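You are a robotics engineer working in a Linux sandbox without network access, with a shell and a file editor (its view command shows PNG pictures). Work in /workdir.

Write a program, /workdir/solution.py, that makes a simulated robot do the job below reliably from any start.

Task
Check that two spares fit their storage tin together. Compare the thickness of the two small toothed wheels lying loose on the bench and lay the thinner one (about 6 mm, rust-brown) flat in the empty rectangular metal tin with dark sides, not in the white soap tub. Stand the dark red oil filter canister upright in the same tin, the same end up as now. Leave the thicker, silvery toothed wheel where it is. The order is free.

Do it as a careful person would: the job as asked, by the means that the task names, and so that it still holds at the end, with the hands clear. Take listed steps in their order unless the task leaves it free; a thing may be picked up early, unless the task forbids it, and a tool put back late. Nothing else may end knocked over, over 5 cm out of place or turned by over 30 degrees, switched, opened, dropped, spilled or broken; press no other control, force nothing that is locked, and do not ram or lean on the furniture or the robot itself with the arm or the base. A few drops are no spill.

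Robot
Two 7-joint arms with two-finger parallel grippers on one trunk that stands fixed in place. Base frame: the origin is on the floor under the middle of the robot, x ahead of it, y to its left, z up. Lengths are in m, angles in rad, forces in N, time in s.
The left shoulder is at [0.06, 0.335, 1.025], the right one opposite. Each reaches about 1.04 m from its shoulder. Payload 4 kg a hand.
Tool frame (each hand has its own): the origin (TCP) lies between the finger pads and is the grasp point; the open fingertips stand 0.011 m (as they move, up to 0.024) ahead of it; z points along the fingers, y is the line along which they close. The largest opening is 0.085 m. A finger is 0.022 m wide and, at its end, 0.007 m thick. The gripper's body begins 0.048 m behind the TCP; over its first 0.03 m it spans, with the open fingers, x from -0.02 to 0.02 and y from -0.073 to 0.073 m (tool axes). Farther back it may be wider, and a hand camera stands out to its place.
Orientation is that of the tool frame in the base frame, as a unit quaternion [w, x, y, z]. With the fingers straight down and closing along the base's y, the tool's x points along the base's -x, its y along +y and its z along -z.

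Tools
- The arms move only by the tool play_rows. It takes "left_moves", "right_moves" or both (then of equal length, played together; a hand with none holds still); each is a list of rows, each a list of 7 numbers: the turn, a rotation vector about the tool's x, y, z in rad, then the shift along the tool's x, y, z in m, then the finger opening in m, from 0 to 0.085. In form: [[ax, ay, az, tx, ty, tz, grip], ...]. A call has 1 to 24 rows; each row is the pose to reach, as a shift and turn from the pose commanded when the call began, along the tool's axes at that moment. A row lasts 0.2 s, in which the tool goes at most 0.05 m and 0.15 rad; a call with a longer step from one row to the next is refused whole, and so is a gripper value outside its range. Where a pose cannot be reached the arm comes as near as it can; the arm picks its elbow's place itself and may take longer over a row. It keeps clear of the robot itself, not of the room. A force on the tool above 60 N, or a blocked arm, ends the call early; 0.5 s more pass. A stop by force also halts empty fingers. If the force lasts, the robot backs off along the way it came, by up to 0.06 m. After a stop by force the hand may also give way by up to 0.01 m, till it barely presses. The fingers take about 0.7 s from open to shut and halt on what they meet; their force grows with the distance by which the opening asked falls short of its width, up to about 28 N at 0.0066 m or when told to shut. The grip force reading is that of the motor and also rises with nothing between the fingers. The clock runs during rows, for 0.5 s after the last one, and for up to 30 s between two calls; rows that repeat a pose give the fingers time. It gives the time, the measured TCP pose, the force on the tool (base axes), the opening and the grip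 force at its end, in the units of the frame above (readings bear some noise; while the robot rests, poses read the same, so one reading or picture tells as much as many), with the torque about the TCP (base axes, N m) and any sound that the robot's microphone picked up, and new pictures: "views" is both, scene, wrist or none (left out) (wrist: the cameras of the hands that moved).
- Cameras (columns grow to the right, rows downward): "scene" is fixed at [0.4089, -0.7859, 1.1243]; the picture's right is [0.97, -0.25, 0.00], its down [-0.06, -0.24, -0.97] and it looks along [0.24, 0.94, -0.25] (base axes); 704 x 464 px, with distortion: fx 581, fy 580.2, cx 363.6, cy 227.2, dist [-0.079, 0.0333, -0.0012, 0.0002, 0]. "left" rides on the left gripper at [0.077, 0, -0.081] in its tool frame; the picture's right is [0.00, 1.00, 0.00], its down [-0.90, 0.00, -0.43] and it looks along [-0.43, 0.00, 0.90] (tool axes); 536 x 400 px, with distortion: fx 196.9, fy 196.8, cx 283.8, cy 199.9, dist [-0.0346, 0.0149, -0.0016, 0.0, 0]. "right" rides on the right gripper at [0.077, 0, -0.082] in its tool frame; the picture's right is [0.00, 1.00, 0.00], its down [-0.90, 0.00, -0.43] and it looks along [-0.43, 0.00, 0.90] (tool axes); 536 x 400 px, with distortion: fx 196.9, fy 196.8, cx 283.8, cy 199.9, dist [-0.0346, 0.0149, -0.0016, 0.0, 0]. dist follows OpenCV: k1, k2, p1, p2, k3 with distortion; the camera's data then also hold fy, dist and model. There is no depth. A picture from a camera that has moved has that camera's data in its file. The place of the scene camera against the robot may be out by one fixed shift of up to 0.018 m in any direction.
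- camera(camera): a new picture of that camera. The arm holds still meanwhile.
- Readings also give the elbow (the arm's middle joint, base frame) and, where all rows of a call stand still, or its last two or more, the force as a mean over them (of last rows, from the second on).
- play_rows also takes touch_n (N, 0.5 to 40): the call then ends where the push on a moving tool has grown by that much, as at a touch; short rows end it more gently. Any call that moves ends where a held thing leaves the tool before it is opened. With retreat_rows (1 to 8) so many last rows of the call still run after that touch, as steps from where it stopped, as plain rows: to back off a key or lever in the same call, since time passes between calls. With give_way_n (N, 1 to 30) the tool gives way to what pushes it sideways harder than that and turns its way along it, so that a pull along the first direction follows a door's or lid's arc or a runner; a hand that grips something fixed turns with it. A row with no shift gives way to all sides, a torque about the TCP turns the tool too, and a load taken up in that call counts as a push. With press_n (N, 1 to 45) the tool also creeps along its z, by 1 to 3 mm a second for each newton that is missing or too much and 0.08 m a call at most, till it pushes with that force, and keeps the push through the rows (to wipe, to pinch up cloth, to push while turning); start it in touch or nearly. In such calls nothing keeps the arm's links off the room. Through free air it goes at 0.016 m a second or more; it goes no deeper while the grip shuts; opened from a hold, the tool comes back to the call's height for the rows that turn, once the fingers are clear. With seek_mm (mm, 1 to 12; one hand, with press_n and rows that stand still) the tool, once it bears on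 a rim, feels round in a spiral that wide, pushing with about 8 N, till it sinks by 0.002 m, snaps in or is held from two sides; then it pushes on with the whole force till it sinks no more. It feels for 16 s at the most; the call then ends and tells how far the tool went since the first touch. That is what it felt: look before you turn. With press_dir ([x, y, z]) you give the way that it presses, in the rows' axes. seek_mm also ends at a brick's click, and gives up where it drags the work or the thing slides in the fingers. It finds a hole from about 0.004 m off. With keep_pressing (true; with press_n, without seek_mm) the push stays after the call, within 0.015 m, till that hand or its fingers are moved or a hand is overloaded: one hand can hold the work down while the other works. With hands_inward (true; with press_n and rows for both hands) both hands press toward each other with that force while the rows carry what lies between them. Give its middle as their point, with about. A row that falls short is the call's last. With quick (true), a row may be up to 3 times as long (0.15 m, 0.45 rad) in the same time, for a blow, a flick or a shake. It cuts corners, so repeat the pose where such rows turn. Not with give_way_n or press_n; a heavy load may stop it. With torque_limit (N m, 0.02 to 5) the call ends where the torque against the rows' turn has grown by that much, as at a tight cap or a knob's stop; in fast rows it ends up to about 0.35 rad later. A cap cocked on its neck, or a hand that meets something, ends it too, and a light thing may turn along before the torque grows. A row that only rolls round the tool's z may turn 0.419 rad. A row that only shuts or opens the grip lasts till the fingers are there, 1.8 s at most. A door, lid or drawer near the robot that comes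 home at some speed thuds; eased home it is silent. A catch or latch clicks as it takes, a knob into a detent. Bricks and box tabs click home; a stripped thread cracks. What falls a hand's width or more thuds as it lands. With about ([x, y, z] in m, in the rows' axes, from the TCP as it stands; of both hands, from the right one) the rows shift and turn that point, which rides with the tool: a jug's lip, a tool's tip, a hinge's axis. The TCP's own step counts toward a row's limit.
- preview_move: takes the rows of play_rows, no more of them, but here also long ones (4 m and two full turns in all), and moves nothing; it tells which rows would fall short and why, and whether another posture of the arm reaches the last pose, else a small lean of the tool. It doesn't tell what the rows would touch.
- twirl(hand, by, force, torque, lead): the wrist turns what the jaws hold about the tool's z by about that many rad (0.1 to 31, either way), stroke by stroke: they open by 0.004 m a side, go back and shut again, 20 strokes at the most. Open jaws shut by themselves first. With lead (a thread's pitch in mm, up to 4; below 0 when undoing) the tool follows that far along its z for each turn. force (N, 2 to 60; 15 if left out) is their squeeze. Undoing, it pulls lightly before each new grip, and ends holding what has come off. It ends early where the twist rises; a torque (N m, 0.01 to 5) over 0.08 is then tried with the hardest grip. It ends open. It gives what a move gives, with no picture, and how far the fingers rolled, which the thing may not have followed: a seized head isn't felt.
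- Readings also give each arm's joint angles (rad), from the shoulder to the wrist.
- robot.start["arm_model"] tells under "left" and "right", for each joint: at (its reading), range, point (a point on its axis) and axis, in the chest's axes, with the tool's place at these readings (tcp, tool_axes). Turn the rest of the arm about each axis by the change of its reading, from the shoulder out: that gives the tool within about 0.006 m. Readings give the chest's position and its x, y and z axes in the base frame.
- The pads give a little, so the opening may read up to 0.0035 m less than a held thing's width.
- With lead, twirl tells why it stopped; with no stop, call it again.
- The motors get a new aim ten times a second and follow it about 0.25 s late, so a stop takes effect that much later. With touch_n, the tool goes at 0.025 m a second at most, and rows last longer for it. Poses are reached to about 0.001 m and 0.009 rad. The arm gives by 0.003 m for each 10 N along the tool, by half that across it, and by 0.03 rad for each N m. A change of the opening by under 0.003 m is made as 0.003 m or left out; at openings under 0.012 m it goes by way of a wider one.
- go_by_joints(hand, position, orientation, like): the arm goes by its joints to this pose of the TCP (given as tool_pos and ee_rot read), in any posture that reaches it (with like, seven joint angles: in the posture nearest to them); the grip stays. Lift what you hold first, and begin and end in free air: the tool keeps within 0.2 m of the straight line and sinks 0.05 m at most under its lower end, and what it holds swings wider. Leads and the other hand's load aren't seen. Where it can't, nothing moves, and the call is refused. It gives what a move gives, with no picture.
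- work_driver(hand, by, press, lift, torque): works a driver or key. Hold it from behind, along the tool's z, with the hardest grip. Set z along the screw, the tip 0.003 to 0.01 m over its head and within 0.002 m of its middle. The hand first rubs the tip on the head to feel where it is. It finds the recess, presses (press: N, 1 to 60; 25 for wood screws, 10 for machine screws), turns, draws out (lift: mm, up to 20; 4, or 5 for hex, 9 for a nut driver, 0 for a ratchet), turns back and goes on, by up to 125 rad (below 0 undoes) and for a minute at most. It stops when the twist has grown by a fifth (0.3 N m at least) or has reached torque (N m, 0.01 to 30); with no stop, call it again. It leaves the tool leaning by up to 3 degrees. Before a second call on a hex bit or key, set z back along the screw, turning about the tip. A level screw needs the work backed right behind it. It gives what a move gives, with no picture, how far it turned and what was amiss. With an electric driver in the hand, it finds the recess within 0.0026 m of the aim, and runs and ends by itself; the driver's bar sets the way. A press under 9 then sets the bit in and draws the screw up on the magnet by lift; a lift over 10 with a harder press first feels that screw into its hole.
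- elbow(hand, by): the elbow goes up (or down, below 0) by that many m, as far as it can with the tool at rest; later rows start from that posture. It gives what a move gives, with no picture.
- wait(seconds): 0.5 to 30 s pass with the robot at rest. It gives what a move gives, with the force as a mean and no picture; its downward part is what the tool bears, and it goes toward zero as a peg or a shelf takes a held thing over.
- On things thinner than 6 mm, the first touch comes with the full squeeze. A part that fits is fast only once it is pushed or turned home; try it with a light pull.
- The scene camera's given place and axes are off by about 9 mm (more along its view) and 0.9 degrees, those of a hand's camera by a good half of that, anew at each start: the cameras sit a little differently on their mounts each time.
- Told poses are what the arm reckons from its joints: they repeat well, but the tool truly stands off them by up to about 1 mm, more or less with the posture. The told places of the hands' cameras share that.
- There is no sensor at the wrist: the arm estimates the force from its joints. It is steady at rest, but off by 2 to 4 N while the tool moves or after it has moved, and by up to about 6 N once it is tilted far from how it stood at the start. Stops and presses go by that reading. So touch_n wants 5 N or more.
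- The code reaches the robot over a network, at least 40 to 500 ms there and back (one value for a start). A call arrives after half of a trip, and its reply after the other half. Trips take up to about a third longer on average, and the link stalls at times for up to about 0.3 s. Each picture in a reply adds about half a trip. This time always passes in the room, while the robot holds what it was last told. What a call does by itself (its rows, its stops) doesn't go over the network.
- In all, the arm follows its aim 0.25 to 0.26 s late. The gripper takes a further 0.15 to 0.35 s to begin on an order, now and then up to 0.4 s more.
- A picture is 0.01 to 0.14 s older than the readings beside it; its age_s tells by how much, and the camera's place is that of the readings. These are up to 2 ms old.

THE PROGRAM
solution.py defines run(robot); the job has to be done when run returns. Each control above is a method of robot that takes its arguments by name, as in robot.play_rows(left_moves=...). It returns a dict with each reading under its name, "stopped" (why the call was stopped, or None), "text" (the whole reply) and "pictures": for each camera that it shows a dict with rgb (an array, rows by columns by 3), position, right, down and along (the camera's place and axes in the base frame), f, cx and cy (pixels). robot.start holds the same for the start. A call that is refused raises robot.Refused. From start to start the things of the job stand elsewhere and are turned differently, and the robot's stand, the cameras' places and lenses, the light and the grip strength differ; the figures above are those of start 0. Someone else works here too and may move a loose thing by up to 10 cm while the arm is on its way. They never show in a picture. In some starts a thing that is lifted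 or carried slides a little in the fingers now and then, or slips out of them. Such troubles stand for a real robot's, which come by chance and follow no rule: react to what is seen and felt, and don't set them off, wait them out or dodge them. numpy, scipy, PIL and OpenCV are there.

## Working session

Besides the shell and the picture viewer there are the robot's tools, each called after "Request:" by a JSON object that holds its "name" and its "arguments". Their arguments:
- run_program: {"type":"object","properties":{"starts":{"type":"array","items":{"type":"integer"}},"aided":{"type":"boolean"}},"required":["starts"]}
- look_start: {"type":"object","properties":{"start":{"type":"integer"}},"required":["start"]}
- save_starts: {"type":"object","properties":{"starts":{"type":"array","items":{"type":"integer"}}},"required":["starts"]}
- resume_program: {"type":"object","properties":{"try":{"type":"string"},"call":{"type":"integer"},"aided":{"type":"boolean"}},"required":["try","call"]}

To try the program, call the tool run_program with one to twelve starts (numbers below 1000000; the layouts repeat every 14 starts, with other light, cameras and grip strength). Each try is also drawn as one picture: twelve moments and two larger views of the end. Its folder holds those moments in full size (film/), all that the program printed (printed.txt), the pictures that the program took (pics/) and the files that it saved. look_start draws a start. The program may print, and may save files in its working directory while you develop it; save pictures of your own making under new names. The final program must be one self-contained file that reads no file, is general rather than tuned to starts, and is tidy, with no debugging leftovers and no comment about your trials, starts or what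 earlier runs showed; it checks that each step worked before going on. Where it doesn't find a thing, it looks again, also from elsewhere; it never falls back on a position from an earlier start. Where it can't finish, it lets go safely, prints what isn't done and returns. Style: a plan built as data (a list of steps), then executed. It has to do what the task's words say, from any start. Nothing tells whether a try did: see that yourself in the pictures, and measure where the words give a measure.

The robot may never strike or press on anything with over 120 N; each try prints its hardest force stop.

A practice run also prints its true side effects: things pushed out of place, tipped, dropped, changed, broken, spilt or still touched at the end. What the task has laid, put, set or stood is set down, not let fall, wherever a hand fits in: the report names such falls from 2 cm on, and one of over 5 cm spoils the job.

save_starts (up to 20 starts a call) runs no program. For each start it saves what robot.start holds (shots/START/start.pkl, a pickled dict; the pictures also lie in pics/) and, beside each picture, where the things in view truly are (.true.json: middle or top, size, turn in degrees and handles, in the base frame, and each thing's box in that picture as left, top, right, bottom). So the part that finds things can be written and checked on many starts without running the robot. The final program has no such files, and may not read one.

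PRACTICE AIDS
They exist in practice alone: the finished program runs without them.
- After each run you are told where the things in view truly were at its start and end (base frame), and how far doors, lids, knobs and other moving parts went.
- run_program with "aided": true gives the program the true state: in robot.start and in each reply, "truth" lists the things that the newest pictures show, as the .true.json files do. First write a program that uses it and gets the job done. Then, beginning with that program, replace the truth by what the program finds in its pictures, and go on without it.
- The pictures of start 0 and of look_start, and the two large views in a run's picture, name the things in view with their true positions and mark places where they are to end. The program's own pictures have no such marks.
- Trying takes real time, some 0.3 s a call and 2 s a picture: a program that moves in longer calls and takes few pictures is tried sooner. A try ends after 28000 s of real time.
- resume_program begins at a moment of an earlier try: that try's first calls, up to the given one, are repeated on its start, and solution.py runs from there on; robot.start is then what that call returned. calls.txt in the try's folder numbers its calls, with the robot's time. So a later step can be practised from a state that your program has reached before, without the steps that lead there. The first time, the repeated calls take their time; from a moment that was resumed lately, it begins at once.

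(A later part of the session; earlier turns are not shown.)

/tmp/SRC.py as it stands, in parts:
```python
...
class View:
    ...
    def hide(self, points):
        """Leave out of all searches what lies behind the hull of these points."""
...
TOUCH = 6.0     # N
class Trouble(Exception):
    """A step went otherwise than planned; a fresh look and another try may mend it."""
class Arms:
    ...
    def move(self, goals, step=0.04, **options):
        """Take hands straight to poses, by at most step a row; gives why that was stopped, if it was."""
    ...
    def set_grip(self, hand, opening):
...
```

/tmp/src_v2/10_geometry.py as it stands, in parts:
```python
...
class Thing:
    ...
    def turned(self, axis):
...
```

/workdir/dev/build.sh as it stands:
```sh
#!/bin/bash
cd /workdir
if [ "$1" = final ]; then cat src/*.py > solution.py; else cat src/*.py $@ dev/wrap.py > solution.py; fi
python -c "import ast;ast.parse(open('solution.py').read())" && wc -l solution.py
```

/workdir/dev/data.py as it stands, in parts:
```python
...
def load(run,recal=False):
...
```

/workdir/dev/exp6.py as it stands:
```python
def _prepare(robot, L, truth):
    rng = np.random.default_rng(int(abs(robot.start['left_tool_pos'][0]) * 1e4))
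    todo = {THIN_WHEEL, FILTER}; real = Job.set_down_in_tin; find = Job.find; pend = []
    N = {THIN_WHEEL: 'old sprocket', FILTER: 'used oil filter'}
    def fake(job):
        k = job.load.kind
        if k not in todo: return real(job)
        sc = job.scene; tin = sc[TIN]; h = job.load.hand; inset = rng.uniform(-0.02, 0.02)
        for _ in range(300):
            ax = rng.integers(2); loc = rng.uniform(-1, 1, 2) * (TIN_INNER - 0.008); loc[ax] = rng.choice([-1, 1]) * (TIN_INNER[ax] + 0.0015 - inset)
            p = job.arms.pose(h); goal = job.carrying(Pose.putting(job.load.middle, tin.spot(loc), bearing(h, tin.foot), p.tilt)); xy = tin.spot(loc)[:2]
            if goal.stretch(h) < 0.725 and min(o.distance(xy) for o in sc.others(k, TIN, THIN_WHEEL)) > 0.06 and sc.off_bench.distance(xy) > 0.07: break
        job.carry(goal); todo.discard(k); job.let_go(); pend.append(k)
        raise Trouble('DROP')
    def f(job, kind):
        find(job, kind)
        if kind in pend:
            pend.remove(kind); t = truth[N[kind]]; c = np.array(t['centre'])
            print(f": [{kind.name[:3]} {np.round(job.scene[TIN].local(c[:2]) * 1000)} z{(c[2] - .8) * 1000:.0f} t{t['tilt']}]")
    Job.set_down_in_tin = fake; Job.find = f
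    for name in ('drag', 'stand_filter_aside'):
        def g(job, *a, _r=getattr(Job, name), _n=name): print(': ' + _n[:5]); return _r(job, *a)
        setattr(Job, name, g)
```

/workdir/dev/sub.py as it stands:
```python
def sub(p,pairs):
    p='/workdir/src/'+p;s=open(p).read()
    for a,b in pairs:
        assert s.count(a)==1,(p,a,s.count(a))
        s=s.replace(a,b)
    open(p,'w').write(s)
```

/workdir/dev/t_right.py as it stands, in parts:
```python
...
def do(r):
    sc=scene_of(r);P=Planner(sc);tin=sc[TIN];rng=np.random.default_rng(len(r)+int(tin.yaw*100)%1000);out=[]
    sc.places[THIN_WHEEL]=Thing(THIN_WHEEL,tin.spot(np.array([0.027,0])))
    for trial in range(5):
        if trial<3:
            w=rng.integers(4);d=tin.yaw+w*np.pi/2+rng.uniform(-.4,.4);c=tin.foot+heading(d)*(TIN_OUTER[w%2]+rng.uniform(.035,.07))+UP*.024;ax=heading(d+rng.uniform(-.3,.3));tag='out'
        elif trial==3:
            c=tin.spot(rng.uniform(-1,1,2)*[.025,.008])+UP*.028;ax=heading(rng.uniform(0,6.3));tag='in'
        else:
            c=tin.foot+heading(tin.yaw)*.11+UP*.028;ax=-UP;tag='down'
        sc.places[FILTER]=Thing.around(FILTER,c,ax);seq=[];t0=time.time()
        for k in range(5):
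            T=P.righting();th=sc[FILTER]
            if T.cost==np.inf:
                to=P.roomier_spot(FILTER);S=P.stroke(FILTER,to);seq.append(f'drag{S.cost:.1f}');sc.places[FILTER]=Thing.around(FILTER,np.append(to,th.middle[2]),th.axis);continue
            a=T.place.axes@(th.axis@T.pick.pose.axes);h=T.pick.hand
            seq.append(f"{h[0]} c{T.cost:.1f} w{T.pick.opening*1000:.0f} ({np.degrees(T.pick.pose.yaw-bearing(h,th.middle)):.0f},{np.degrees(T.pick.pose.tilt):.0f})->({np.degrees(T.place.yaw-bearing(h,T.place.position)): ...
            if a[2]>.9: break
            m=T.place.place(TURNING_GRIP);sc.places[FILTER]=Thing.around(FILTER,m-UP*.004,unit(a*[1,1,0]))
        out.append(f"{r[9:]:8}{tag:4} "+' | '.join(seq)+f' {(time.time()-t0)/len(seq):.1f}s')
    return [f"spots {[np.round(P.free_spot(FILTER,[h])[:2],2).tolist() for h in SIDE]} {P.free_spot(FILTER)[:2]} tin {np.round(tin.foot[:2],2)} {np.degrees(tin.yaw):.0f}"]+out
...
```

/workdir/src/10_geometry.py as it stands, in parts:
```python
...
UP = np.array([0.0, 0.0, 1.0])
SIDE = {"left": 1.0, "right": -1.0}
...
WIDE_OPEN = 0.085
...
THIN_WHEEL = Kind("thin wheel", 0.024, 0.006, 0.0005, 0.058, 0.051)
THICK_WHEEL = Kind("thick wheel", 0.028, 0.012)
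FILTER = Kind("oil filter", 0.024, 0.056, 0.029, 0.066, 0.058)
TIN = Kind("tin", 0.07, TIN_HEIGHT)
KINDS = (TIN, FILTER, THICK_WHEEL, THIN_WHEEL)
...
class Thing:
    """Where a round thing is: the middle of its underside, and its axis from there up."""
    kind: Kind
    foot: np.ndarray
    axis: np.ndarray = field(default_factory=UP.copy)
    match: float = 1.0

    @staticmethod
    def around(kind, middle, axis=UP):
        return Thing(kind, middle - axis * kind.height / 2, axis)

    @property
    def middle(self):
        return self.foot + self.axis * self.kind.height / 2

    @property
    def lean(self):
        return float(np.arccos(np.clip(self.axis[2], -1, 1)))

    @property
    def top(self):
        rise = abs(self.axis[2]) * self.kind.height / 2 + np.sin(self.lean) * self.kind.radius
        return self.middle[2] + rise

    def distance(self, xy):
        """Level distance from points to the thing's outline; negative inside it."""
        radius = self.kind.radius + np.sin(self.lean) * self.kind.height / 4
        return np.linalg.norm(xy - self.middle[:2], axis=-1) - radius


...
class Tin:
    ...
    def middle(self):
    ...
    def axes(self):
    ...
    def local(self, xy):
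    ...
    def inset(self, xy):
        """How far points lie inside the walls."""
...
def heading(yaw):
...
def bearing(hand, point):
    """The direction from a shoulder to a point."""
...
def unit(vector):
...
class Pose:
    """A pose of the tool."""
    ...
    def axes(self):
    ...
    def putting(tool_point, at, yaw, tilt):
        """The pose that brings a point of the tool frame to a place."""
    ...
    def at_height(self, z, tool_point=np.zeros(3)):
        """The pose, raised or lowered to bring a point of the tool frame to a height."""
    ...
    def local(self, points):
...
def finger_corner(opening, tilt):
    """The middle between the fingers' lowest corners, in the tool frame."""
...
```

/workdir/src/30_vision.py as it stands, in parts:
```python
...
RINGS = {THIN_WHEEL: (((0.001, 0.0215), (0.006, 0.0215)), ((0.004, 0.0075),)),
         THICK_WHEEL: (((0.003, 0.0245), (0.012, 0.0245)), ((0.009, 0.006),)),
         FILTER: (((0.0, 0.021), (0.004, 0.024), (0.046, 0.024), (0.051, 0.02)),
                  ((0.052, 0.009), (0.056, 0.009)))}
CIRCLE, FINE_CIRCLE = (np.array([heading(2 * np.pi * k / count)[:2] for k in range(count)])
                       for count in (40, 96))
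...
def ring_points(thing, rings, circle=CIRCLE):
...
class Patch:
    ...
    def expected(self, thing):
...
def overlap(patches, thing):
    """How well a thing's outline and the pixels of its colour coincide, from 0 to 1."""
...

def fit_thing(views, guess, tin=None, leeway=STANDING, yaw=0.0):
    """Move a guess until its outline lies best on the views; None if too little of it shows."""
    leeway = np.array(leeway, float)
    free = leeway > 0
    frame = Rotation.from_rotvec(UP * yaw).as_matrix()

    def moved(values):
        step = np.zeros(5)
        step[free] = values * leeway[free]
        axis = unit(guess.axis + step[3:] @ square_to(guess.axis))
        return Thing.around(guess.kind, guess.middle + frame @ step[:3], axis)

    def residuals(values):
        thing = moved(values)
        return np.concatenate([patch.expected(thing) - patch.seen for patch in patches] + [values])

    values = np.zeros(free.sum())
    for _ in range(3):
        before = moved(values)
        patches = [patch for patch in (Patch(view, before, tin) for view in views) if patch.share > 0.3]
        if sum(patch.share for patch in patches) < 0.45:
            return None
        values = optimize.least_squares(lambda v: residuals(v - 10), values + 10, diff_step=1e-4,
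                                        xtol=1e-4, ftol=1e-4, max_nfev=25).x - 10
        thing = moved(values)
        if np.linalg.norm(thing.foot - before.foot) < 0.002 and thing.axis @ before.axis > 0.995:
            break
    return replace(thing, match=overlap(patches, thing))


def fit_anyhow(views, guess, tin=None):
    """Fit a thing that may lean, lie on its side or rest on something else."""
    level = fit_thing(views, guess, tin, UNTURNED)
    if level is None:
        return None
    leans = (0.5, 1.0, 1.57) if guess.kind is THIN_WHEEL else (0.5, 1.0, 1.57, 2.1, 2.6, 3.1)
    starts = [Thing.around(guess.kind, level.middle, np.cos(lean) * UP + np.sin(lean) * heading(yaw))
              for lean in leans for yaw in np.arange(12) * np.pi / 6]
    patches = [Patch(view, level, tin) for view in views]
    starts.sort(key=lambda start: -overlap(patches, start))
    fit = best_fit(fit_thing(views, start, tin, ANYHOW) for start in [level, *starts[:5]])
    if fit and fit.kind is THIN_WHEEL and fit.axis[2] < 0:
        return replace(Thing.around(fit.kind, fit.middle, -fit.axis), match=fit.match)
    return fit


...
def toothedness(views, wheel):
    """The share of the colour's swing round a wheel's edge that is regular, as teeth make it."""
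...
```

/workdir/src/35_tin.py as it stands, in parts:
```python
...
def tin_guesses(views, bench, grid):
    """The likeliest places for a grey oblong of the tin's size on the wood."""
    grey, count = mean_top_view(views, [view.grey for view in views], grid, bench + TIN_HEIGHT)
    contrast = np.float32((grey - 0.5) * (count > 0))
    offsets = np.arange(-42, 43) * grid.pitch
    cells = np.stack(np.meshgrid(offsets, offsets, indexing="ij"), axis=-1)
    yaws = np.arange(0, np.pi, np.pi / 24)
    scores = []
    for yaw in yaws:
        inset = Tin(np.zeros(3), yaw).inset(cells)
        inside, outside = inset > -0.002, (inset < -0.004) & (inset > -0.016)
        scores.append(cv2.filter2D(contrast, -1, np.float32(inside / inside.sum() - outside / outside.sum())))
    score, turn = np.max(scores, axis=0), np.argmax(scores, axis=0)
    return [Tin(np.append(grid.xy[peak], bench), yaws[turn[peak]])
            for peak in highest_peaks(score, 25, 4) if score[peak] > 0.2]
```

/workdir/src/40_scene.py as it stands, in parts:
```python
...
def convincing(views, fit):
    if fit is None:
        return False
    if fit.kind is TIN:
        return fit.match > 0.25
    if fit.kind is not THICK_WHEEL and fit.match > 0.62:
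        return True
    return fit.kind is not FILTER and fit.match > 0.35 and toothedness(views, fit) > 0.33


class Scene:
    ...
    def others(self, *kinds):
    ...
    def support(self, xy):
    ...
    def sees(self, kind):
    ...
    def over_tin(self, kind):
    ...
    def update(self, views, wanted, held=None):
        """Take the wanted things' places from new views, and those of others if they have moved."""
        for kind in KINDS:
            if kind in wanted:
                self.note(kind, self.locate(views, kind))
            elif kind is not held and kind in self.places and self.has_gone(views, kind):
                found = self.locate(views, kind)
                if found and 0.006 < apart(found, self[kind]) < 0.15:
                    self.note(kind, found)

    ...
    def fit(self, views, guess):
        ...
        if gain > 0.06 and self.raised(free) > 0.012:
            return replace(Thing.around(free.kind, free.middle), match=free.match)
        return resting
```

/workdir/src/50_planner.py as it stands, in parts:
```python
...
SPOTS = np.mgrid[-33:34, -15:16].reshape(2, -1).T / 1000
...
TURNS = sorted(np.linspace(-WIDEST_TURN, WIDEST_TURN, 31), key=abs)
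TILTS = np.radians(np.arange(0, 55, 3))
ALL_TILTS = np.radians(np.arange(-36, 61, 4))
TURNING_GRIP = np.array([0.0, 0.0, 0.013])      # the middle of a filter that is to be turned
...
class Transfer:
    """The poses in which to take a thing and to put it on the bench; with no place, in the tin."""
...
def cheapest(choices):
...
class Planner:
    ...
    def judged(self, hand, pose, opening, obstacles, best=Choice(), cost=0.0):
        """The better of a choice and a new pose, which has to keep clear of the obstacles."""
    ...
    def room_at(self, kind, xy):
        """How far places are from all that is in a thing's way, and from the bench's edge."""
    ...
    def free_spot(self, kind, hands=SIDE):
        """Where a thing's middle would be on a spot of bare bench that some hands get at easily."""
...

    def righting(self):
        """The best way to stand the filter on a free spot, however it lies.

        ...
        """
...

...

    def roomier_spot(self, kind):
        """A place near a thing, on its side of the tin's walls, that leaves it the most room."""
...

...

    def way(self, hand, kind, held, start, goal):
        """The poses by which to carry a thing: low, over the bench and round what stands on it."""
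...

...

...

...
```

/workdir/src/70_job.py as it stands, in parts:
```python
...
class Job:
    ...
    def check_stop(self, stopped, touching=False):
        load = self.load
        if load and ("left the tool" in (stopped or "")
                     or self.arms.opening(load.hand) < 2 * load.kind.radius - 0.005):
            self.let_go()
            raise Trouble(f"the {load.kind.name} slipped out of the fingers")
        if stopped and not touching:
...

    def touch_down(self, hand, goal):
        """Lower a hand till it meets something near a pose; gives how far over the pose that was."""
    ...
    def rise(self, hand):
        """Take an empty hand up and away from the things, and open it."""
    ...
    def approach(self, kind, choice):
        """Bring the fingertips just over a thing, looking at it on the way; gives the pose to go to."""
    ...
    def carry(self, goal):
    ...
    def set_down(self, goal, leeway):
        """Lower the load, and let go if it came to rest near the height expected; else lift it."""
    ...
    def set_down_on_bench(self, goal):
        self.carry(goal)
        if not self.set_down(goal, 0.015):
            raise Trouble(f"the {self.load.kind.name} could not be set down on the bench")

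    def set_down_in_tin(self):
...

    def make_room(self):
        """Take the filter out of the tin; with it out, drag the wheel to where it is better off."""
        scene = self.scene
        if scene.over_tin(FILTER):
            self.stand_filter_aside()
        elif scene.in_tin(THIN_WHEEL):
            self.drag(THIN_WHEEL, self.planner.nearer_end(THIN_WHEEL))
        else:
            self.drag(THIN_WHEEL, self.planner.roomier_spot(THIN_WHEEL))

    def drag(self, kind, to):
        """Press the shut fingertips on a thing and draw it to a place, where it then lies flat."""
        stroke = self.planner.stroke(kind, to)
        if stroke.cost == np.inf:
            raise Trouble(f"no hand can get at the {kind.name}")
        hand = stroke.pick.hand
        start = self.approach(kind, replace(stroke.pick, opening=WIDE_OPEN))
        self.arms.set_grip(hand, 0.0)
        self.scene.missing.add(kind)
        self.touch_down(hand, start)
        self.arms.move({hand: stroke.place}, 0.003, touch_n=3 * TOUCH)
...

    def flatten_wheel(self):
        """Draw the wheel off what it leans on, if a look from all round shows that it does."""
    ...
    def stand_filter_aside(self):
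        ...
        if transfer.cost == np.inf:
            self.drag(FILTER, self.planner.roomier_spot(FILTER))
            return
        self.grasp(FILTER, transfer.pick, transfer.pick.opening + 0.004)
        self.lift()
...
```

View /tmp/a.jpg

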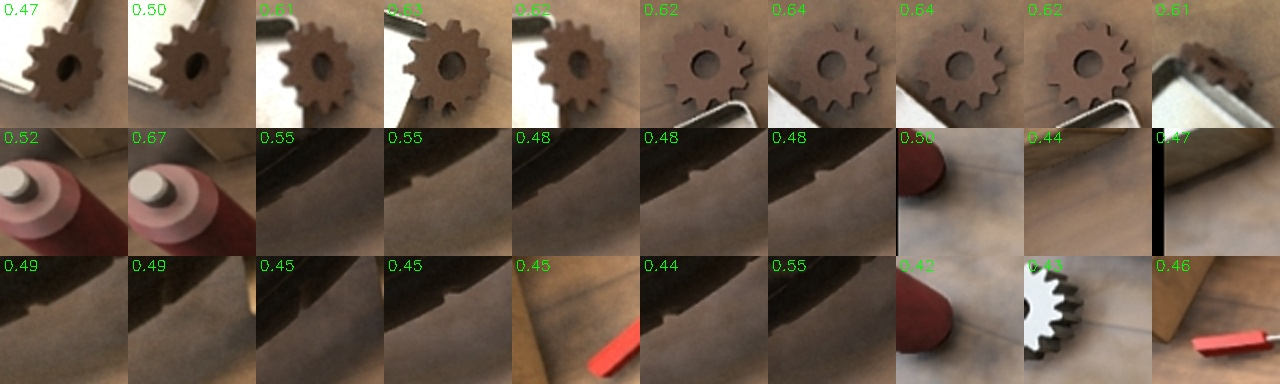

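```bash
cd /workdir/dev && python - <<'EOF'
from sub import sub
sub('10_geometry.py',[
('''    """Where a round thing is: the middle of its underside, and its axis from there up."""
    kind: Kind
    foot: np.ndarray
    axis: np.ndarray = field(default_factory=UP.copy)
    match: float = 1.0
''','''    """Where a round thing is: the middle of its underside, and its axis from there up."""
    kind: Kind
    foot: np.ndarray
    axis: np.ndarray = field(default_factory=UP.copy)
    match: float = 1.0          # how well its outline lay on the views
    contrast: float = 1.0       # how much more of its colour lay inside that outline than round it
'''),
('''    def distance(self, xy):
        """Level distance from points to the thing's outline''','''    def turned(self, axis):
        return replace(self, foot=self.middle - axis * self.kind.height / 2, axis=axis)

    def distance(self, xy):
        """Level distance from points to the thing's outline'''),
])
sub('30_vision.py',[
('''    return replace(thing, match=overlap(patches, thing))
''','''    return replace(thing, match=overlap(patches, thing), contrast=contrast(patches, thing))
'''),
('''def fit_thing(views''','''def contrast(patches, thing):
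    cover = np.concatenate([patch.expected(thing) for patch in patches])
    seen = np.concatenate([patch.seen for patch in patches])
    inside, outside = (seen[part].sum() / max(part.sum(), 1) for part in (cover > 0.7, cover < 0.03))
    return float(inside - outside)


def fit_thing(views'''),
('''    starts = [Thing.around(guess.kind, level.middle, np.cos(lean) * UP + np.sin(lean) * heading(yaw))
''','''    starts = [level.turned(np.cos(lean) * UP + np.sin(lean) * heading(yaw))
'''),
('''    if fit and fit.kind is THIN_WHEEL and fit.axis[2] < 0:
        return replace(Thing.around(fit.kind, fit.middle, -fit.axis), match=fit.match)
    return fit
''','''    return fit.turned(-fit.axis) if fit and fit.kind is THIN_WHEEL and fit.axis[2] < 0 else fit
'''),
])
sub('35_tin.py',[('''    contrast = np.float32((grey - 0.5) * (count > 0))''','''    greyer = np.float32((grey - 0.5) * (count > 0))'''),('cv2.filter2D(contrast,','cv2.filter2D(greyer,')])
sub('40_scene.py',[
('''    if fit.kind is not THICK_WHEEL and fit.match > 0.62:
        return True
    return fit.kind is not FILTER and fit.match > 0.35 and toothedness(views, fit) > 0.33
''','''    if fit.kind is FILTER:
        return fit.match > 0.62
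    if fit.kind is THIN_WHEEL and fit.match > 0.45 and fit.contrast > 0.55:
        return True
    return fit.match > 0.35 and toothedness(views, fit) > 0.33
'''),
('''            return replace(Thing.around(free.kind, free.middle), match=free.match)
''','''            return free.turned(UP)
'''),
('''        for kind in KINDS:
            if kind in wanted:
''','''        for kind in KINDS:
            if kind is THIN_WHEEL and self.sees(FILTER) and held is not FILTER:
                # In bright light the filter's top looks much like the wheel.
                for view in views:
                    view.hide(ring_points(self[FILTER], RINGS[FILTER][0]))
            if kind in wanted:
'''),
])
s=open('/workdir/src/50_planner.py').read()
a=s.index('    def righting(self):');b=s.index('    def roomier_spot')
s=s[:a]+'''    def grips_on_filter(self, hand):
        """Ways to take the filter however it lies: each a choice, and whether it bears turning.

        Inside the tin, where the fingers may not get down beside it, they can pinch it over the rim.
        """
        scene, thing = self.scene, self.scene[FILTER]
        in_tin = scene.over_tin(FILTER)
        for turn, tilt in product(TURNS, ALL_TILTS):
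            pose = Pose.putting(TURNING_GRIP, thing.middle, bearing(hand, thing.middle) + turn, tilt)
            skew = abs(thing.axis @ pose.axes[:, 1])
            if 0.06 < skew < 0.985:
                continue
            width = FILTER.height if skew > 0.5 else 2 * FILTER.radius
            opening = width + (0.008 if in_tin else 0.014)
            yield self.judged(hand, pose, opening, scene.others(FILTER), cost=skew / 2), True
            if in_tin and tilt >= 0:
                over_rim = np.append(thing.middle[:2], scene[TIN].top + 0.002)
                pinch = Pose.putting(finger_corner(width, tilt) * [min(tilt / 0.3, 1), 1, 1], over_rim, pose.yaw, tilt)
                yield self.judged(hand, pinch, opening, scene.others(FILTER), cost=4 - 2 * skew), False

    def righting(self):
        """The best way to stand the filter on a free spot.

        Where the wrist cannot turn it so far at one go, it is laid there with its cap toward the arm.
        """
        thing, transfers = self.scene[FILTER], [Transfer()]
        for hand in SIDE:
            spot = self.free_spot(FILTER, [hand])
            outward = bearing(hand, spot)
            places = [Pose.putting(TURNING_GRIP, spot, outward + turn, tilt)
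                      for turn, tilt in product(TURNS, ALL_TILTS)]
            costs = np.array([self.judged(hand, place, FILTER.approach, self.scene.others(FILTER)).cost
                              for place in places])
            frames, tilts = np.array([place.axes for place in places]), np.array([place.tilt for place in places])
            for pick, firm in self.grips_on_filter(hand):
                if pick.pose is None:
                    continue
                axis = thing.axis @ pick.pose.axes
                caps = frames @ unit(axis * ([0, 1, 0] if abs(axis[1]) > 0.5 else [1, 0, 1]))
                lying = 10 + 2 * caps @ heading(outward)
                total = costs + np.select([caps[:, 2] > 0.999, np.abs(caps[:, 2]) < 0.04], [0, lying], np.inf)
                total += 0 if firm else 30 * np.abs(tilts - pick.pose.tilt)
                transfers.append(Transfer(pick.cost + total.min(), pick, places[total.argmin()]))
        return cheapest(transfers)

'''+s[b:]
a=s.index('    def roomier_spot');b=s.index('    def way(')
s=s[:a]+'''    def better_spot(self):
        """Where to drag the wheel: if it lies in the tin, to an end; else to where it has more room."""
        scene, tin, xy = self.scene, self.scene[TIN], self.scene[THIN_WHEEL].middle[:2]
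        if scene.in_tin(THIN_WHEEL):
            return tin.spot(np.array([np.copysign(SPOTS.max() - 0.002, tin.local(xy)[0]), 0.0]))[:2]
        spots = xy + np.concatenate([0.025 * CIRCLE, 0.035 * CIRCLE])
        spots = spots[(tin.inset(spots) > 0) == scene.over_tin(THIN_WHEEL)]
        room = self.room_at(THIN_WHEEL, spots) - 0.05 * np.linalg.norm(spots - tin.foot[:2], axis=1)
        return spots[np.argmax(room)]

    def stroke(self):
        """The poses between which the shut fingertips, pressed on the wheel, drag it to a better spot."""
        scene, wheel, to = self.scene, self.scene[THIN_WHEEL], self.better_spot()
        start = np.append(wheel.middle[:2], (wheel.middle[2] + wheel.top) / 2)
        end = np.append(to, scene.support(to) + THIN_WHEEL.height - 0.003)
        strokes = []
        for hand, tilt, turn in product(SIDE, TILTS[::2], TURNS):
            tip, yaw = finger_corner(0.0, tilt) * [min(tilt / 0.1, 1), 1, 1], bearing(hand, start) + turn
            first, last = (self.judged(hand, Pose.putting(tip, at, yaw, tilt), 0.0, scene.others(THIN_WHEEL))
                           for at in (start, end))
            strokes.append(Transfer(first.cost + last.cost + 2 * tilt, first, last.pose))
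        return cheapest(strokes)

'''+s[b:]
open('/workdir/src/50_planner.py','w').write(s)
s=open('/workdir/src/70_job.py').read()
a=s.index('    def make_room');b=s.index('    def flatten_wheel')
s=s[:a]+'''    def make_room(self):
        if self.scene.over_tin(FILTER):
            self.stand_filter_aside()
        else:
            self.drag_wheel()

    def drag_wheel(self):
        """Press the shut fingertips on the wheel and draw it to a better spot, where it lies flat."""
        stroke = self.planner.stroke()
        if stroke.cost == np.inf:
            raise Trouble("no hand can get at the thin wheel")
        hand = stroke.pick.hand
        start = self.approach(THIN_WHEEL, replace(stroke.pick, opening=WIDE_OPEN))
        self.scene.missing.add(THIN_WHEEL)
        self.arms.set_grip(hand, 0.0)
        self.touch_down(hand, start)
        self.arms.move({hand: stroke.place}, 0.003, touch_n=3 * TOUCH)
        self.rise(hand)

'''+s[b:]
open('/workdir/src/70_job.py','w').write(s)
sub('70_job.py',[
('''            self.drag(FILTER, self.planner.roomier_spot(FILTER))
            return
''','''            raise Trouble("no hand can get at the oil filter")
'''),
('''        self.carry(goal)
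        if not self.set_down(goal, 0.015):
            raise Trouble(f"the {self.load.kind.name} could not be set down on the bench")
''','''        load = self.load
        self.carry(goal)
        if not self.set_down(goal.at_height(self.scene.bench + load.kind.height / 2, load.middle), 0.015):
            raise Trouble(f"the {load.kind.name} could not be set down on the bench")
'''),
])
EOF
cd .. && sed -i "s/for name in ('drag', /for name in ('drag_wheel', /; s/_n\[:5\]/_n[:4]/" dev/exp6.py && python - <<'EOF'
p='/workdir/dev/t_right.py';s=open(p).read()
s=s.replace("""                to=P.roomier_spot(FILTER);S=P.stroke(FILTER,to);seq.append(f'drag{S.cost:.1f}');sc.places[FILTER]=Thing.around(FILTER,np.append(to,th.middle[2]),th.axis);continue""","                seq.append('INFEASIBLE');break")
s=s.replace("if trial<3:","if trial<1:").replace("elif trial==3:","elif trial<4:").replace("[.025,.008]","[.032,.011]")
open(p,'w').write(s)
EOF
OMP_NUM_THREADS=1 python dev/t_right.py | cut -c1-170
```

```text
spots [[0.76, 0.33], [0.76, -0.34]] [0.76 0.1 ] tin [0.88 0.06] -122
start10 out  l c29.9 w62 (-20,60)->(81,60) | l c8.9 w70 (0,4)->(73,8) | l c1.6 w62 (-27,52)->(-99,-36) 0.6s
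start10 in   l c9.3 w64 (-7,32)->(73,8) | l c1.5 w62 (-20,52)->(-99,-36) 0.6s
start10 in   l c12.4 w64 (7,32)->(74,32) | l c1.5 w62 (-13,52)->(-99,-36) 0.6s
start10 in   r c12.6 w64 (0,36)->(74,36) | r c1.5 w62 (-13,52)->(-99,-36) 0.6s
start10 down r c11.9 w62 (0,56)->(-93,-32) | r c8.8 w62 (-93,4)->(0,4) | r c1.5 w62 (0,52)->(-99,-36) 0.6s
spots [[0.76, 0.33], [0.76, -0.34]] [0.76 0.06] tin [ 0.85 -0.05] 180
start2  out  r c15.9 w62 (-13,44)->(-81,44) | r c8.9 w70 (7,4)->(-73,8) | r c1.6 w62 (20,52)->(-99,-36) 0.5s
start2  in   r c10.9 w64 (53,48)->(-73,8) | r c1.5 w62 (13,52)->(-99,-36) 0.6s
start2  in   l c12.5 w64 (-20,32)->(74,32) | l c1.6 w62 (-20,52)->(-99,-36) 0.6s
start2  in   r c11.1 w64 (20,32)->(-74,32) | r c1.5 w62 (20,52)->(-99,-36) 0.6s
start2  down l c12.0 w62 (-33,52)->(-99,-36) | l c8.9 w70 (-7,4)->(73,8) | l c1.5 w62 (-20,52)->(-99,-36) 0.6s
spots [[0.76, 0.36], [0.76, -0.34]] [0.76 0.04] tin [0.85 0.24] -175
start3  out  r c1.7 w62 (40,60)->(-100,-28) 0.6s
start3  in   l c13.0 w64 (67,36)->(-74,36) | l c1.6 w62 (27,52)->(-99,-36) 0.6s
start3  in   l c12.7 w64 (-47,36)->(-74,36) | l c1.5 w62 (13,52)->(-99,-36) 0.6s
start3  in   l c13.9 w56 (20,28)->(-0,28) | l c1.5 w62 (0,52)->(-99,-36) 0.6s
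start3  down r c11.9 w62 (0,56)->(-93,-32) | r c8.8 w62 (-93,4)->(0,4) | r c1.5 w62 (0,52)->(-99,-36) 0.7s
spots [[0.76, 0.33], [0.76, -0.34]] [ 0.76 -0.13] tin [0.82 0.09] 85
start4  out  l c1.5 w62 (0,52)->(-99,-36) 0.6s
start4  in   l c7.1 w56 (-27,52)->(-99,-36) 0.6s
start4  in   r c11.6 w64 (20,36)->(-74,36) | r c1.5 w62 (20,52)->(-99,-36) 0.6s
start4  in   l c7.4 w56 (-7,52)->(-99,-36) 0.6s
start4  down l c11.9 w62 (-27,56)->(-93,-32) | l c8.8 w62 (-93,4)->(0,4) | l c1.5 w62 (0,52)->(-99,-36) 0.6s
spots [[0.66, 0.33], [0.65, -0.34]] [0.66 0.04] tin [ 0.77 -0.05] -49
start5  out  r c17.8 w62 (-33,28)->(-101,28) | r c1.5 w62 (-100,-36)->(0,52) 0.7s
start5  in   r c2.0 w56 (47,52)->(66,-36) 0.7s
start5  in   r c10.7 w64 (40,20)->(74,20) | r c1.2 w62 (-20,56)->(59,-32) 0.7s
start5  in   r c9.4 w64 (13,16)->(73,0) | r c1.2 w62 (-27,56)->(59,-32) 0.7s
start5  down r c12.2 w62 (-27,52)->(59,-36) | r c1.4 w62 (60,56)->(59,-32) 0.8s
spots [[0.71, 0.33], [0.71, -0.34]] [7.10000000e-01 5.55111512e-16] tin [0.81 0.12] 122
start6  out  r c1.4 w62 (-7,56)->(79,-32) 0.6s
start6  in   l c12.3 w64 (-47,24)->(74,24) | l c1.4 w62 (-27,56)->(-79,-32) 0.6s
start6  in   l c12.0 w64 (-7,16)->(74,16) | l c1.4 w62 (-20,56)->(-79,-32) 0.6s
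start6  in   r c11.6 w64 (33,40)->(74,40) | r c1.4 w62 (-7,56)->(79,-32) 0.6s
start6  down l c11.0 w62 (0,60)->(-73,-28) | l c1.7 w62 (-73,56)->(-79,-32) 0.8s
```

```bash
cd /workdir/dev && python - <<'EOF'
from sub import sub
sub('50_planner.py',[('''np.append(thing.middle[:2], scene[TIN].top + 0.002)''','''np.append(thing.middle[:2], max(scene[TIN].top + 0.002, thing.middle[2] - 0.01))''')])
EOF
cd .. && dev/build.sh dev/exp6.py
```

```text
1739 solution.py
```

Request:
{"name": "run_program", "arguments": {"starts": [34,35,36,37,38,39,40,41], "aided": true}}

```text
start 34: the program ran to its end; ended at 300 s after 160 calls; force stops 0; side effects: none; picture: runs/016_start34/film.png
truly, at the start (base frame, m): old sprocket middle [0.723, -0.316, 0.803], turned 171.0 degrees; bolt tray top [0.808, 0.12, 0.804], turned 122.0 degrees; used oil filter middle [0.863, 0.242, 0.828], turned -137.0 degrees
truly, at the end (base frame, m): old sprocket middle [0.808, 0.143, 0.807], turned -86.0 degrees; bolt tray top [0.805, 0.125, 0.804], turned 123.0 degrees; used oil filter middle [0.811, 0.093, 0.832], turned 138.0 degrees
truly, parts that move: thirteenth length of the rear tyre bead turns from 0 (shut) to 85 (open) degrees: -0 at the start, -0 to -0 on the way, -0 at the end; fourteenth length of the rear tyre bead turns from 0 (shut) to 85 (open) degrees: -0 at the start, -0 to -0 on the way, -0 at the end; left bench drawer slides from 0 (shut) to 330 (open) mm: 0 at the start, 0 to 0 on the way, 0 at the end; twelfth length of the rear tyre bead turns from 0 (shut) to 85 (open) degrees: -0 at the start, -0 to -0 on the way, -0 at the end; fifteenth length of the rear tyre bead turns from 0 (shut) to 85 (open) degrees: -0 at the start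, -0 to -0 on the way, -0 at the end; eleventh length of the rear tyre bead turns from 0 (shut) to 85 (open) degrees: -0 at the start, -0 to -0 on the way, -0 at the end; sixteenth length of the rear tyre bead turns from 0 (shut) to 85 (open) degrees: -0 at the start, -0 to -0 on the way, -0 at the end; right bench drawer slides from 0 (shut) to 330 (open) mm: 0 at the start, 0 to 0 on the way, 0 at the end
t=300 views=59  7/12 mm. DROP. [thi [-72. -15.] z20 t47] drag DROP. [oil [-46. 111.] z24 t90] stan DONE

start 35: the program ran to its end; ended at 329 s after 159 calls; force stops 0; side effects: none; picture: runs/016_start35/film.png
truly, at the start (base frame, m): old sprocket middle [0.733, -0.237, 0.803], turned 122.0 degrees; bolt tray top [0.812, -0.056, 0.804], turned -4.0 degrees; used oil filter middle [0.838, 0.216, 0.828], turned 11.0 degrees; gear wheel middle [0.7, -0.02, 0.806], turned -90.0 degrees
truly, at the end (base frame, m): old sprocket middle [0.828, -0.044, 0.807], turned 178.0 degrees; bolt tray top [0.81, -0.058, 0.804], turned -3.0 degrees; used oil filter middle [0.78, -0.066, 0.832], turned 19.0 degrees
truly, parts that move: fourteenth length of the rear tyre bead turns from 0 (shut) to 85 (open) degrees: -0 at the start, -0 to -0 on the way, -0 at the end; thirteenth length of the rear tyre bead turns from 0 (shut) to 85 (open) degrees: -0 at the start, -0 to -0 on the way, -0 at the end; left bench drawer slides from 0 (shut) to 330 (open) mm: 0 at the start, 0 to 0 on the way, 0 at the end; fifteenth length of the rear tyre bead turns from 0 (shut) to 85 (open) degrees: -0 at the start, -0 to -0 on the way, -0 at the end; twelfth length of the rear tyre bead turns from 0 (shut) to 85 (open) degrees: -0 at the start, -0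 to -0 on the way, -0 at the end; sixteenth length of the rear tyre bead turns from 0 (shut) to 85 (open) degrees: -0 at the start, -0 to -0 on the way, -0 at the end; first length of the rear tyre bead turns from 0 (shut) to 85 (open) degrees: -0 at the start, -0 to -0 on the way, -0 at the end; right bench drawer slides from 0 (shut) to 330 (open) mm: 0 at the start, 0 to 0 on the way, 0 at the end
t=329 views=60  6/12 mm. DROP. [thi [ 18. -39.] z31 t0] DROP. [oil [28. 14.] z32 t80] stan stan DONE

start 36: the program ran to its end; ended at 350 s after 159 calls; force stops 0; side effects: none; picture: runs/016_start36/film.png
truly, at the start (base frame, m): old sprocket middle [0.808, -0.338, 0.803], turned -19.0 degrees; bolt tray top [0.838, -0.016, 0.804], turned 79.0 degrees; used oil filter middle [0.69, 0.086, 0.828], turned -61.0 degrees; gear wheel middle [0.7, -0.12, 0.806], turned -90.0 degrees
truly, at the end (base frame, m): old sprocket middle [0.827, 0.004, 0.807], turned 2.0 degrees; bolt tray top [0.836, -0.016, 0.804], turned 80.0 degrees; used oil filter middle [0.842, -0.046, 0.832], turned -109.0 degrees
truly, parts that move: thirteenth length of the rear tyre bead turns from 0 (shut) to 85 (open) degrees: -0 at the start, -0 to -0 on the way, -0 at the end; fourteenth length of the rear tyre bead turns from 0 (shut) to 85 (open) degrees: -0 at the start, -0 to -0 on the way, -0 at the end; left bench drawer slides from 0 (shut) to 330 (open) mm: 0 at the start, 0 to 0 on the way, 0 at the end; twelfth length of the rear tyre bead turns from 0 (shut) to 85 (open) degrees: -0 at the start, -0 to -0 on the way, -0 at the end; fifteenth length of the rear tyre bead turns from 0 (shut) to 85 (open) degrees: -0 at the start, -0 to -0 on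 the way, -0 at the end; sixteenth length of the rear tyre bead turns from 0 (shut) to 85 (open) degrees: -0 at the start, -0 to -0 on the way, -0 at the end; right bench drawer slides from 0 (shut) to 330 (open) mm: 0 at the start, 0 to 0 on the way, 0 at the end
t=350 views=59  6/12 mm. DROP. [thi [23. 22.] z20 t34] drag DROP. [oil [-18.   6.] z32 t81] stan stan DONE

start 37: the program ran to its end; ended at 326 s after 179 calls; force stops 0; side effects: none; picture: runs/016_start37/film.png
truly, at the start (base frame, m): old sprocket middle [0.892, -0.347, 0.803], turned 133.0 degrees; bolt tray top [0.767, -0.003, 0.804], turned -83.0 degrees; used oil filter middle [0.852, 0.114, 0.828], turned 167.0 degrees; gear wheel middle [0.75, -0.12, 0.806], turned -90.0 degrees
truly, at the end (base frame, m): old sprocket middle [0.784, -0.031, 0.807], turned 151.0 degrees; bolt tray top [0.767, -0.003, 0.804], turned -83.0 degrees; used oil filter middle [0.759, 0.02, 0.832], turned -53.0 degrees
truly, parts that move: thirteenth length of the rear tyre bead turns from 0 (shut) to 85 (open) degrees: -0 at the start, -0 to -0 on the way, -0 at the end; left bench drawer slides from 0 (shut) to 330 (open) mm: 0 at the start, 0 to 0 on the way, 0 at the end; fourteenth length of the rear tyre bead turns from 0 (shut) to 85 (open) degrees: -0 at the start, -0 to -0 on the way, -0 at the end; twelfth length of the rear tyre bead turns from 0 (shut) to 85 (open) degrees: -0 at the start, -0 to -0 on the way, -0 at the end; fifteenth length of the rear tyre bead turns from 0 (shut) to 85 (open) degrees: -0 at the start, -0 to -0 on the way, -0 at the end; eleventh length of the rear tyre bead turns from 0 (shut) to 85 (open) degrees: -0 at the start, -0 to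 -0 on the way, -0 at the end; new inner tube valve pin slides from 0 (shut) to 2 (open) mm: -0 at the start, -0 to -0 on the way, -0 at the end; sixteenth length of the rear tyre bead turns from 0 (shut) to 85 (open) degrees: -0 at the start, -0 to -0 on the way, -0 at the end
t=326 views=65  6/12 mm. W moved. DROP. [thi [-30. -13.] z7 t0] DROP. [oil [   4. -102.] z24 t90] stan stan stan DONE

start 38: the program ran to its end; ended at 232 s after 134 calls; force stops 0; side effects: none; picture: runs/016_start38/film.png
truly, at the start (base frame, m): old sprocket middle [0.89, -0.285, 0.803], turned -91.0 degrees; bolt tray top [0.881, 0.062, 0.804], turned -122.0 degrees; used oil filter middle [0.833, 0.321, 0.828], turned 11.0 degrees
truly, at the end (base frame, m): old sprocket middle [0.857, 0.049, 0.807], turned -53.0 degrees; bolt tray top [0.878, 0.064, 0.804], turned -123.0 degrees; used oil filter middle [0.9, 0.081, 0.832], turned -93.0 degrees
truly, parts that move: fourteenth length of the rear tyre bead turns from 0 (shut) to 85 (open) degrees: -0 at the start, -0 to -0 on the way, -0 at the end; left bench drawer slides from 0 (shut) to 330 (open) mm: 0 at the start, 0 to 0 on the way, 0 at the end; thirteenth length of the rear tyre bead turns from 0 (shut) to 85 (open) degrees: -0 at the start, -0 to -0 on the way, -0 at the end; fifteenth length of the rear tyre bead turns from 0 (shut) to 85 (open) degrees: -0 at the start, -0 to -0 on the way, -0 at the end; twelfth length of the rear tyre bead turns from 0 (shut) to 85 (open) degrees: -0 at the start, -0 to -0 on the way, -0 at the end; sixteenth length of the rear tyre bead turns from 0 (shut) to 85 (open) degrees: -0 at the start, -0 to -0 on the way, -0 at the end; eleventh length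 of the rear tyre bead turns from 0 (shut) to 85 (open) degrees: -0 at the start, -0 to -0 on the way, -0 at the end; first length of the rear tyre bead turns from 0 (shut) to 85 (open) degrees: -0 at the start, -0 to -0 on the way, -0 at the end
t=232 views=51  6/12 mm. DROP. [thi [-31.  20.] z19 t32] drag DROP. [oil [-38. 104.] z24 t90] stan DONE

start 39: the program ran to its end; ended at 395 s after 216 calls; force stops 0; side effects: none; picture: runs/016_start39/film.png
truly, at the start (base frame, m): old sprocket middle [0.655, -0.258, 0.803], turned -152.0 degrees; bolt tray top [0.772, 0.07, 0.804], turned -173.0 degrees; used oil filter middle [0.69, 0.171, 0.828], turned -140.0 degrees; gear wheel middle [0.7, -0.12, 0.806], turned -90.0 degrees
truly, at the end (base frame, m): old sprocket middle [0.755, 0.059, 0.807], turned -110.0 degrees; bolt tray top [0.774, 0.06, 0.804], turned -173.0 degrees; used oil filter middle [0.805, 0.053, 0.832], turned -54.0 degrees
truly, parts that move: fourteenth length of the rear tyre bead turns from 0 (shut) to 85 (open) degrees: -0 at the start, -0 to -0 on the way, -0 at the end; left bench drawer slides from 0 (shut) to 330 (open) mm: 0 at the start, 0 to 0 on the way, 0 at the end; thirteenth length of the rear tyre bead turns from 0 (shut) to 85 (open) degrees: -0 at the start, -0 to -0 on the way, -0 at the end; twelfth length of the rear tyre bead turns from 0 (shut) to 85 (open) degrees: -0 at the start, -0 to -0 on the way, -0 at the end; fifteenth length of the rear tyre bead turns from 0 (shut) to 85 (open) degrees: -0 at the start, -0 to -0 on the way, -0 at the end; eleventh length of the rear tyre bead turns from 0 (shut) to 85 (open) degrees: -0 at the start, -0 to -0 on the way, -0 at the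 end
t=395 views=81  5/11 mm. DROP. [thi [-11.  49.] z22 t58] drag DROP. [oil [-15.  14.] z33 t90] stan stan F slipped. F slipped. DONE

start 40: the program ran to its end; ended at 311 s after 166 calls; force stops 0; side effects: none; picture: runs/016_start40/film.png
truly, at the start (base frame, m): old sprocket middle [0.648, 0.013, 0.803], turned -141.0 degrees; bolt tray top [0.717, 0.176, 0.804], turned 32.0 degrees; used oil filter middle [0.65, 0.29, 0.828], turned 45.0 degrees; tin of bolts middle [0.717, 0.176, 0.814], turned 32.0 degrees
truly, at the end (base frame, m): old sprocket middle [0.685, 0.169, 0.807], turned -118.0 degrees; bolt tray top [0.716, 0.177, 0.804], turned 31.0 degrees; used oil filter middle [0.739, 0.184, 0.832], turned 141.0 degrees
truly, parts that move: fourteenth length of the rear tyre bead turns from 0 (shut) to 85 (open) degrees: -0 at the start, -0 to -0 on the way, -0 at the end; thirteenth length of the rear tyre bead turns from 0 (shut) to 85 (open) degrees: -0 at the start, -0 to -0 on the way, -0 at the end; fifteenth length of the rear tyre bead turns from 0 (shut) to 85 (open) degrees: -0 at the start, -0 to -0 on the way, -0 at the end; left bench drawer slides from 0 (shut) to 330 (open) mm: 0 at the start, 0 to 0 on the way, 0 at the end; twelfth length of the rear tyre bead turns from 0 (shut) to 85 (open) degrees: -0 at the start, -0 to -0 on the way, -0 at the end; sixteenth length of the rear tyre bead turns from 0 (shut) to 85 (open) degrees: -0 at the start, -0 to -0 on the way, -0 at the end; eleventh length of the rear tyre bead turns from 0 (shut) to 85 (open) degrees: -0 at the start, -0 to -0 on the way, -0 at the end
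t=311 views=64  6/12 mm. DROP. [thi [-31.  10.] z7 t0] F moved. DROP. [oil [-32.  11.] z33 t90] stan stan F slipped. DONE

start 41: the program ran to its end; ended at 296 s after 155 calls; force stops 0; side effects: none; picture: runs/016_start41/film.png
truly, at the start (base frame, m): old sprocket middle [0.72, -0.342, 0.803], turned -111.0 degrees; bolt tray top [0.677, 0.04, 0.804], turned -6.0 degrees; used oil filter middle [0.682, 0.228, 0.828], turned -33.0 degrees; tin of bolts middle [0.677, 0.04, 0.814], turned -6.0 degrees; gear wheel middle [0.7, -0.07, 0.806], turned -90.0 degrees
truly, at the end (base frame, m): old sprocket middle [0.697, 0.052, 0.807], turned -84.0 degrees; bolt tray top [0.677, 0.038, 0.804], turned -7.0 degrees; used oil filter middle [0.648, 0.03, 0.832], turned -29.0 degrees
truly, parts that move: fourteenth length of the rear tyre bead turns from 0 (shut) to 85 (open) degrees: -0 at the start, -0 to -0 on the way, -0 at the end; thirteenth length of the rear tyre bead turns from 0 (shut) to 85 (open) degrees: -0 at the start, -0 to -0 on the way, -0 at the end; left bench drawer slides from 0 (shut) to 330 (open) mm: 0 at the start, 0 to 0 on the way, 0 at the end; fifteenth length of the rear tyre bead turns from 0 (shut) to 85 (open) degrees: -0 at the start, -0 to -0 on the way, -0 at the end; twelfth length of the rear tyre bead turns from 0 (shut) to 85 (open) degrees: -0 at the start, -0 to -0 on the way, -0 at the end; eleventh length of the rear tyre bead turns from 0 (shut) to 85 (open) degrees: -0 at the start, -0 to -0 on the way, -0 at the end; sixteenth length of the rear tyre bead turns from 0 (shut) to 85 (open) degrees: -0 at the start, -0 to -0 on the way, -0 at the end; right bench drawer slides from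 0 (shut) to 330 (open) mm: 0 at the start, 0 to 0 on the way, 0 at the end
t=295 views=57  6/12 mm. W moved. DROP. [thi [-17. -13.] z7 t0] DROP. [oil [-19.  12.] z33 t104] stan stan DONE
```

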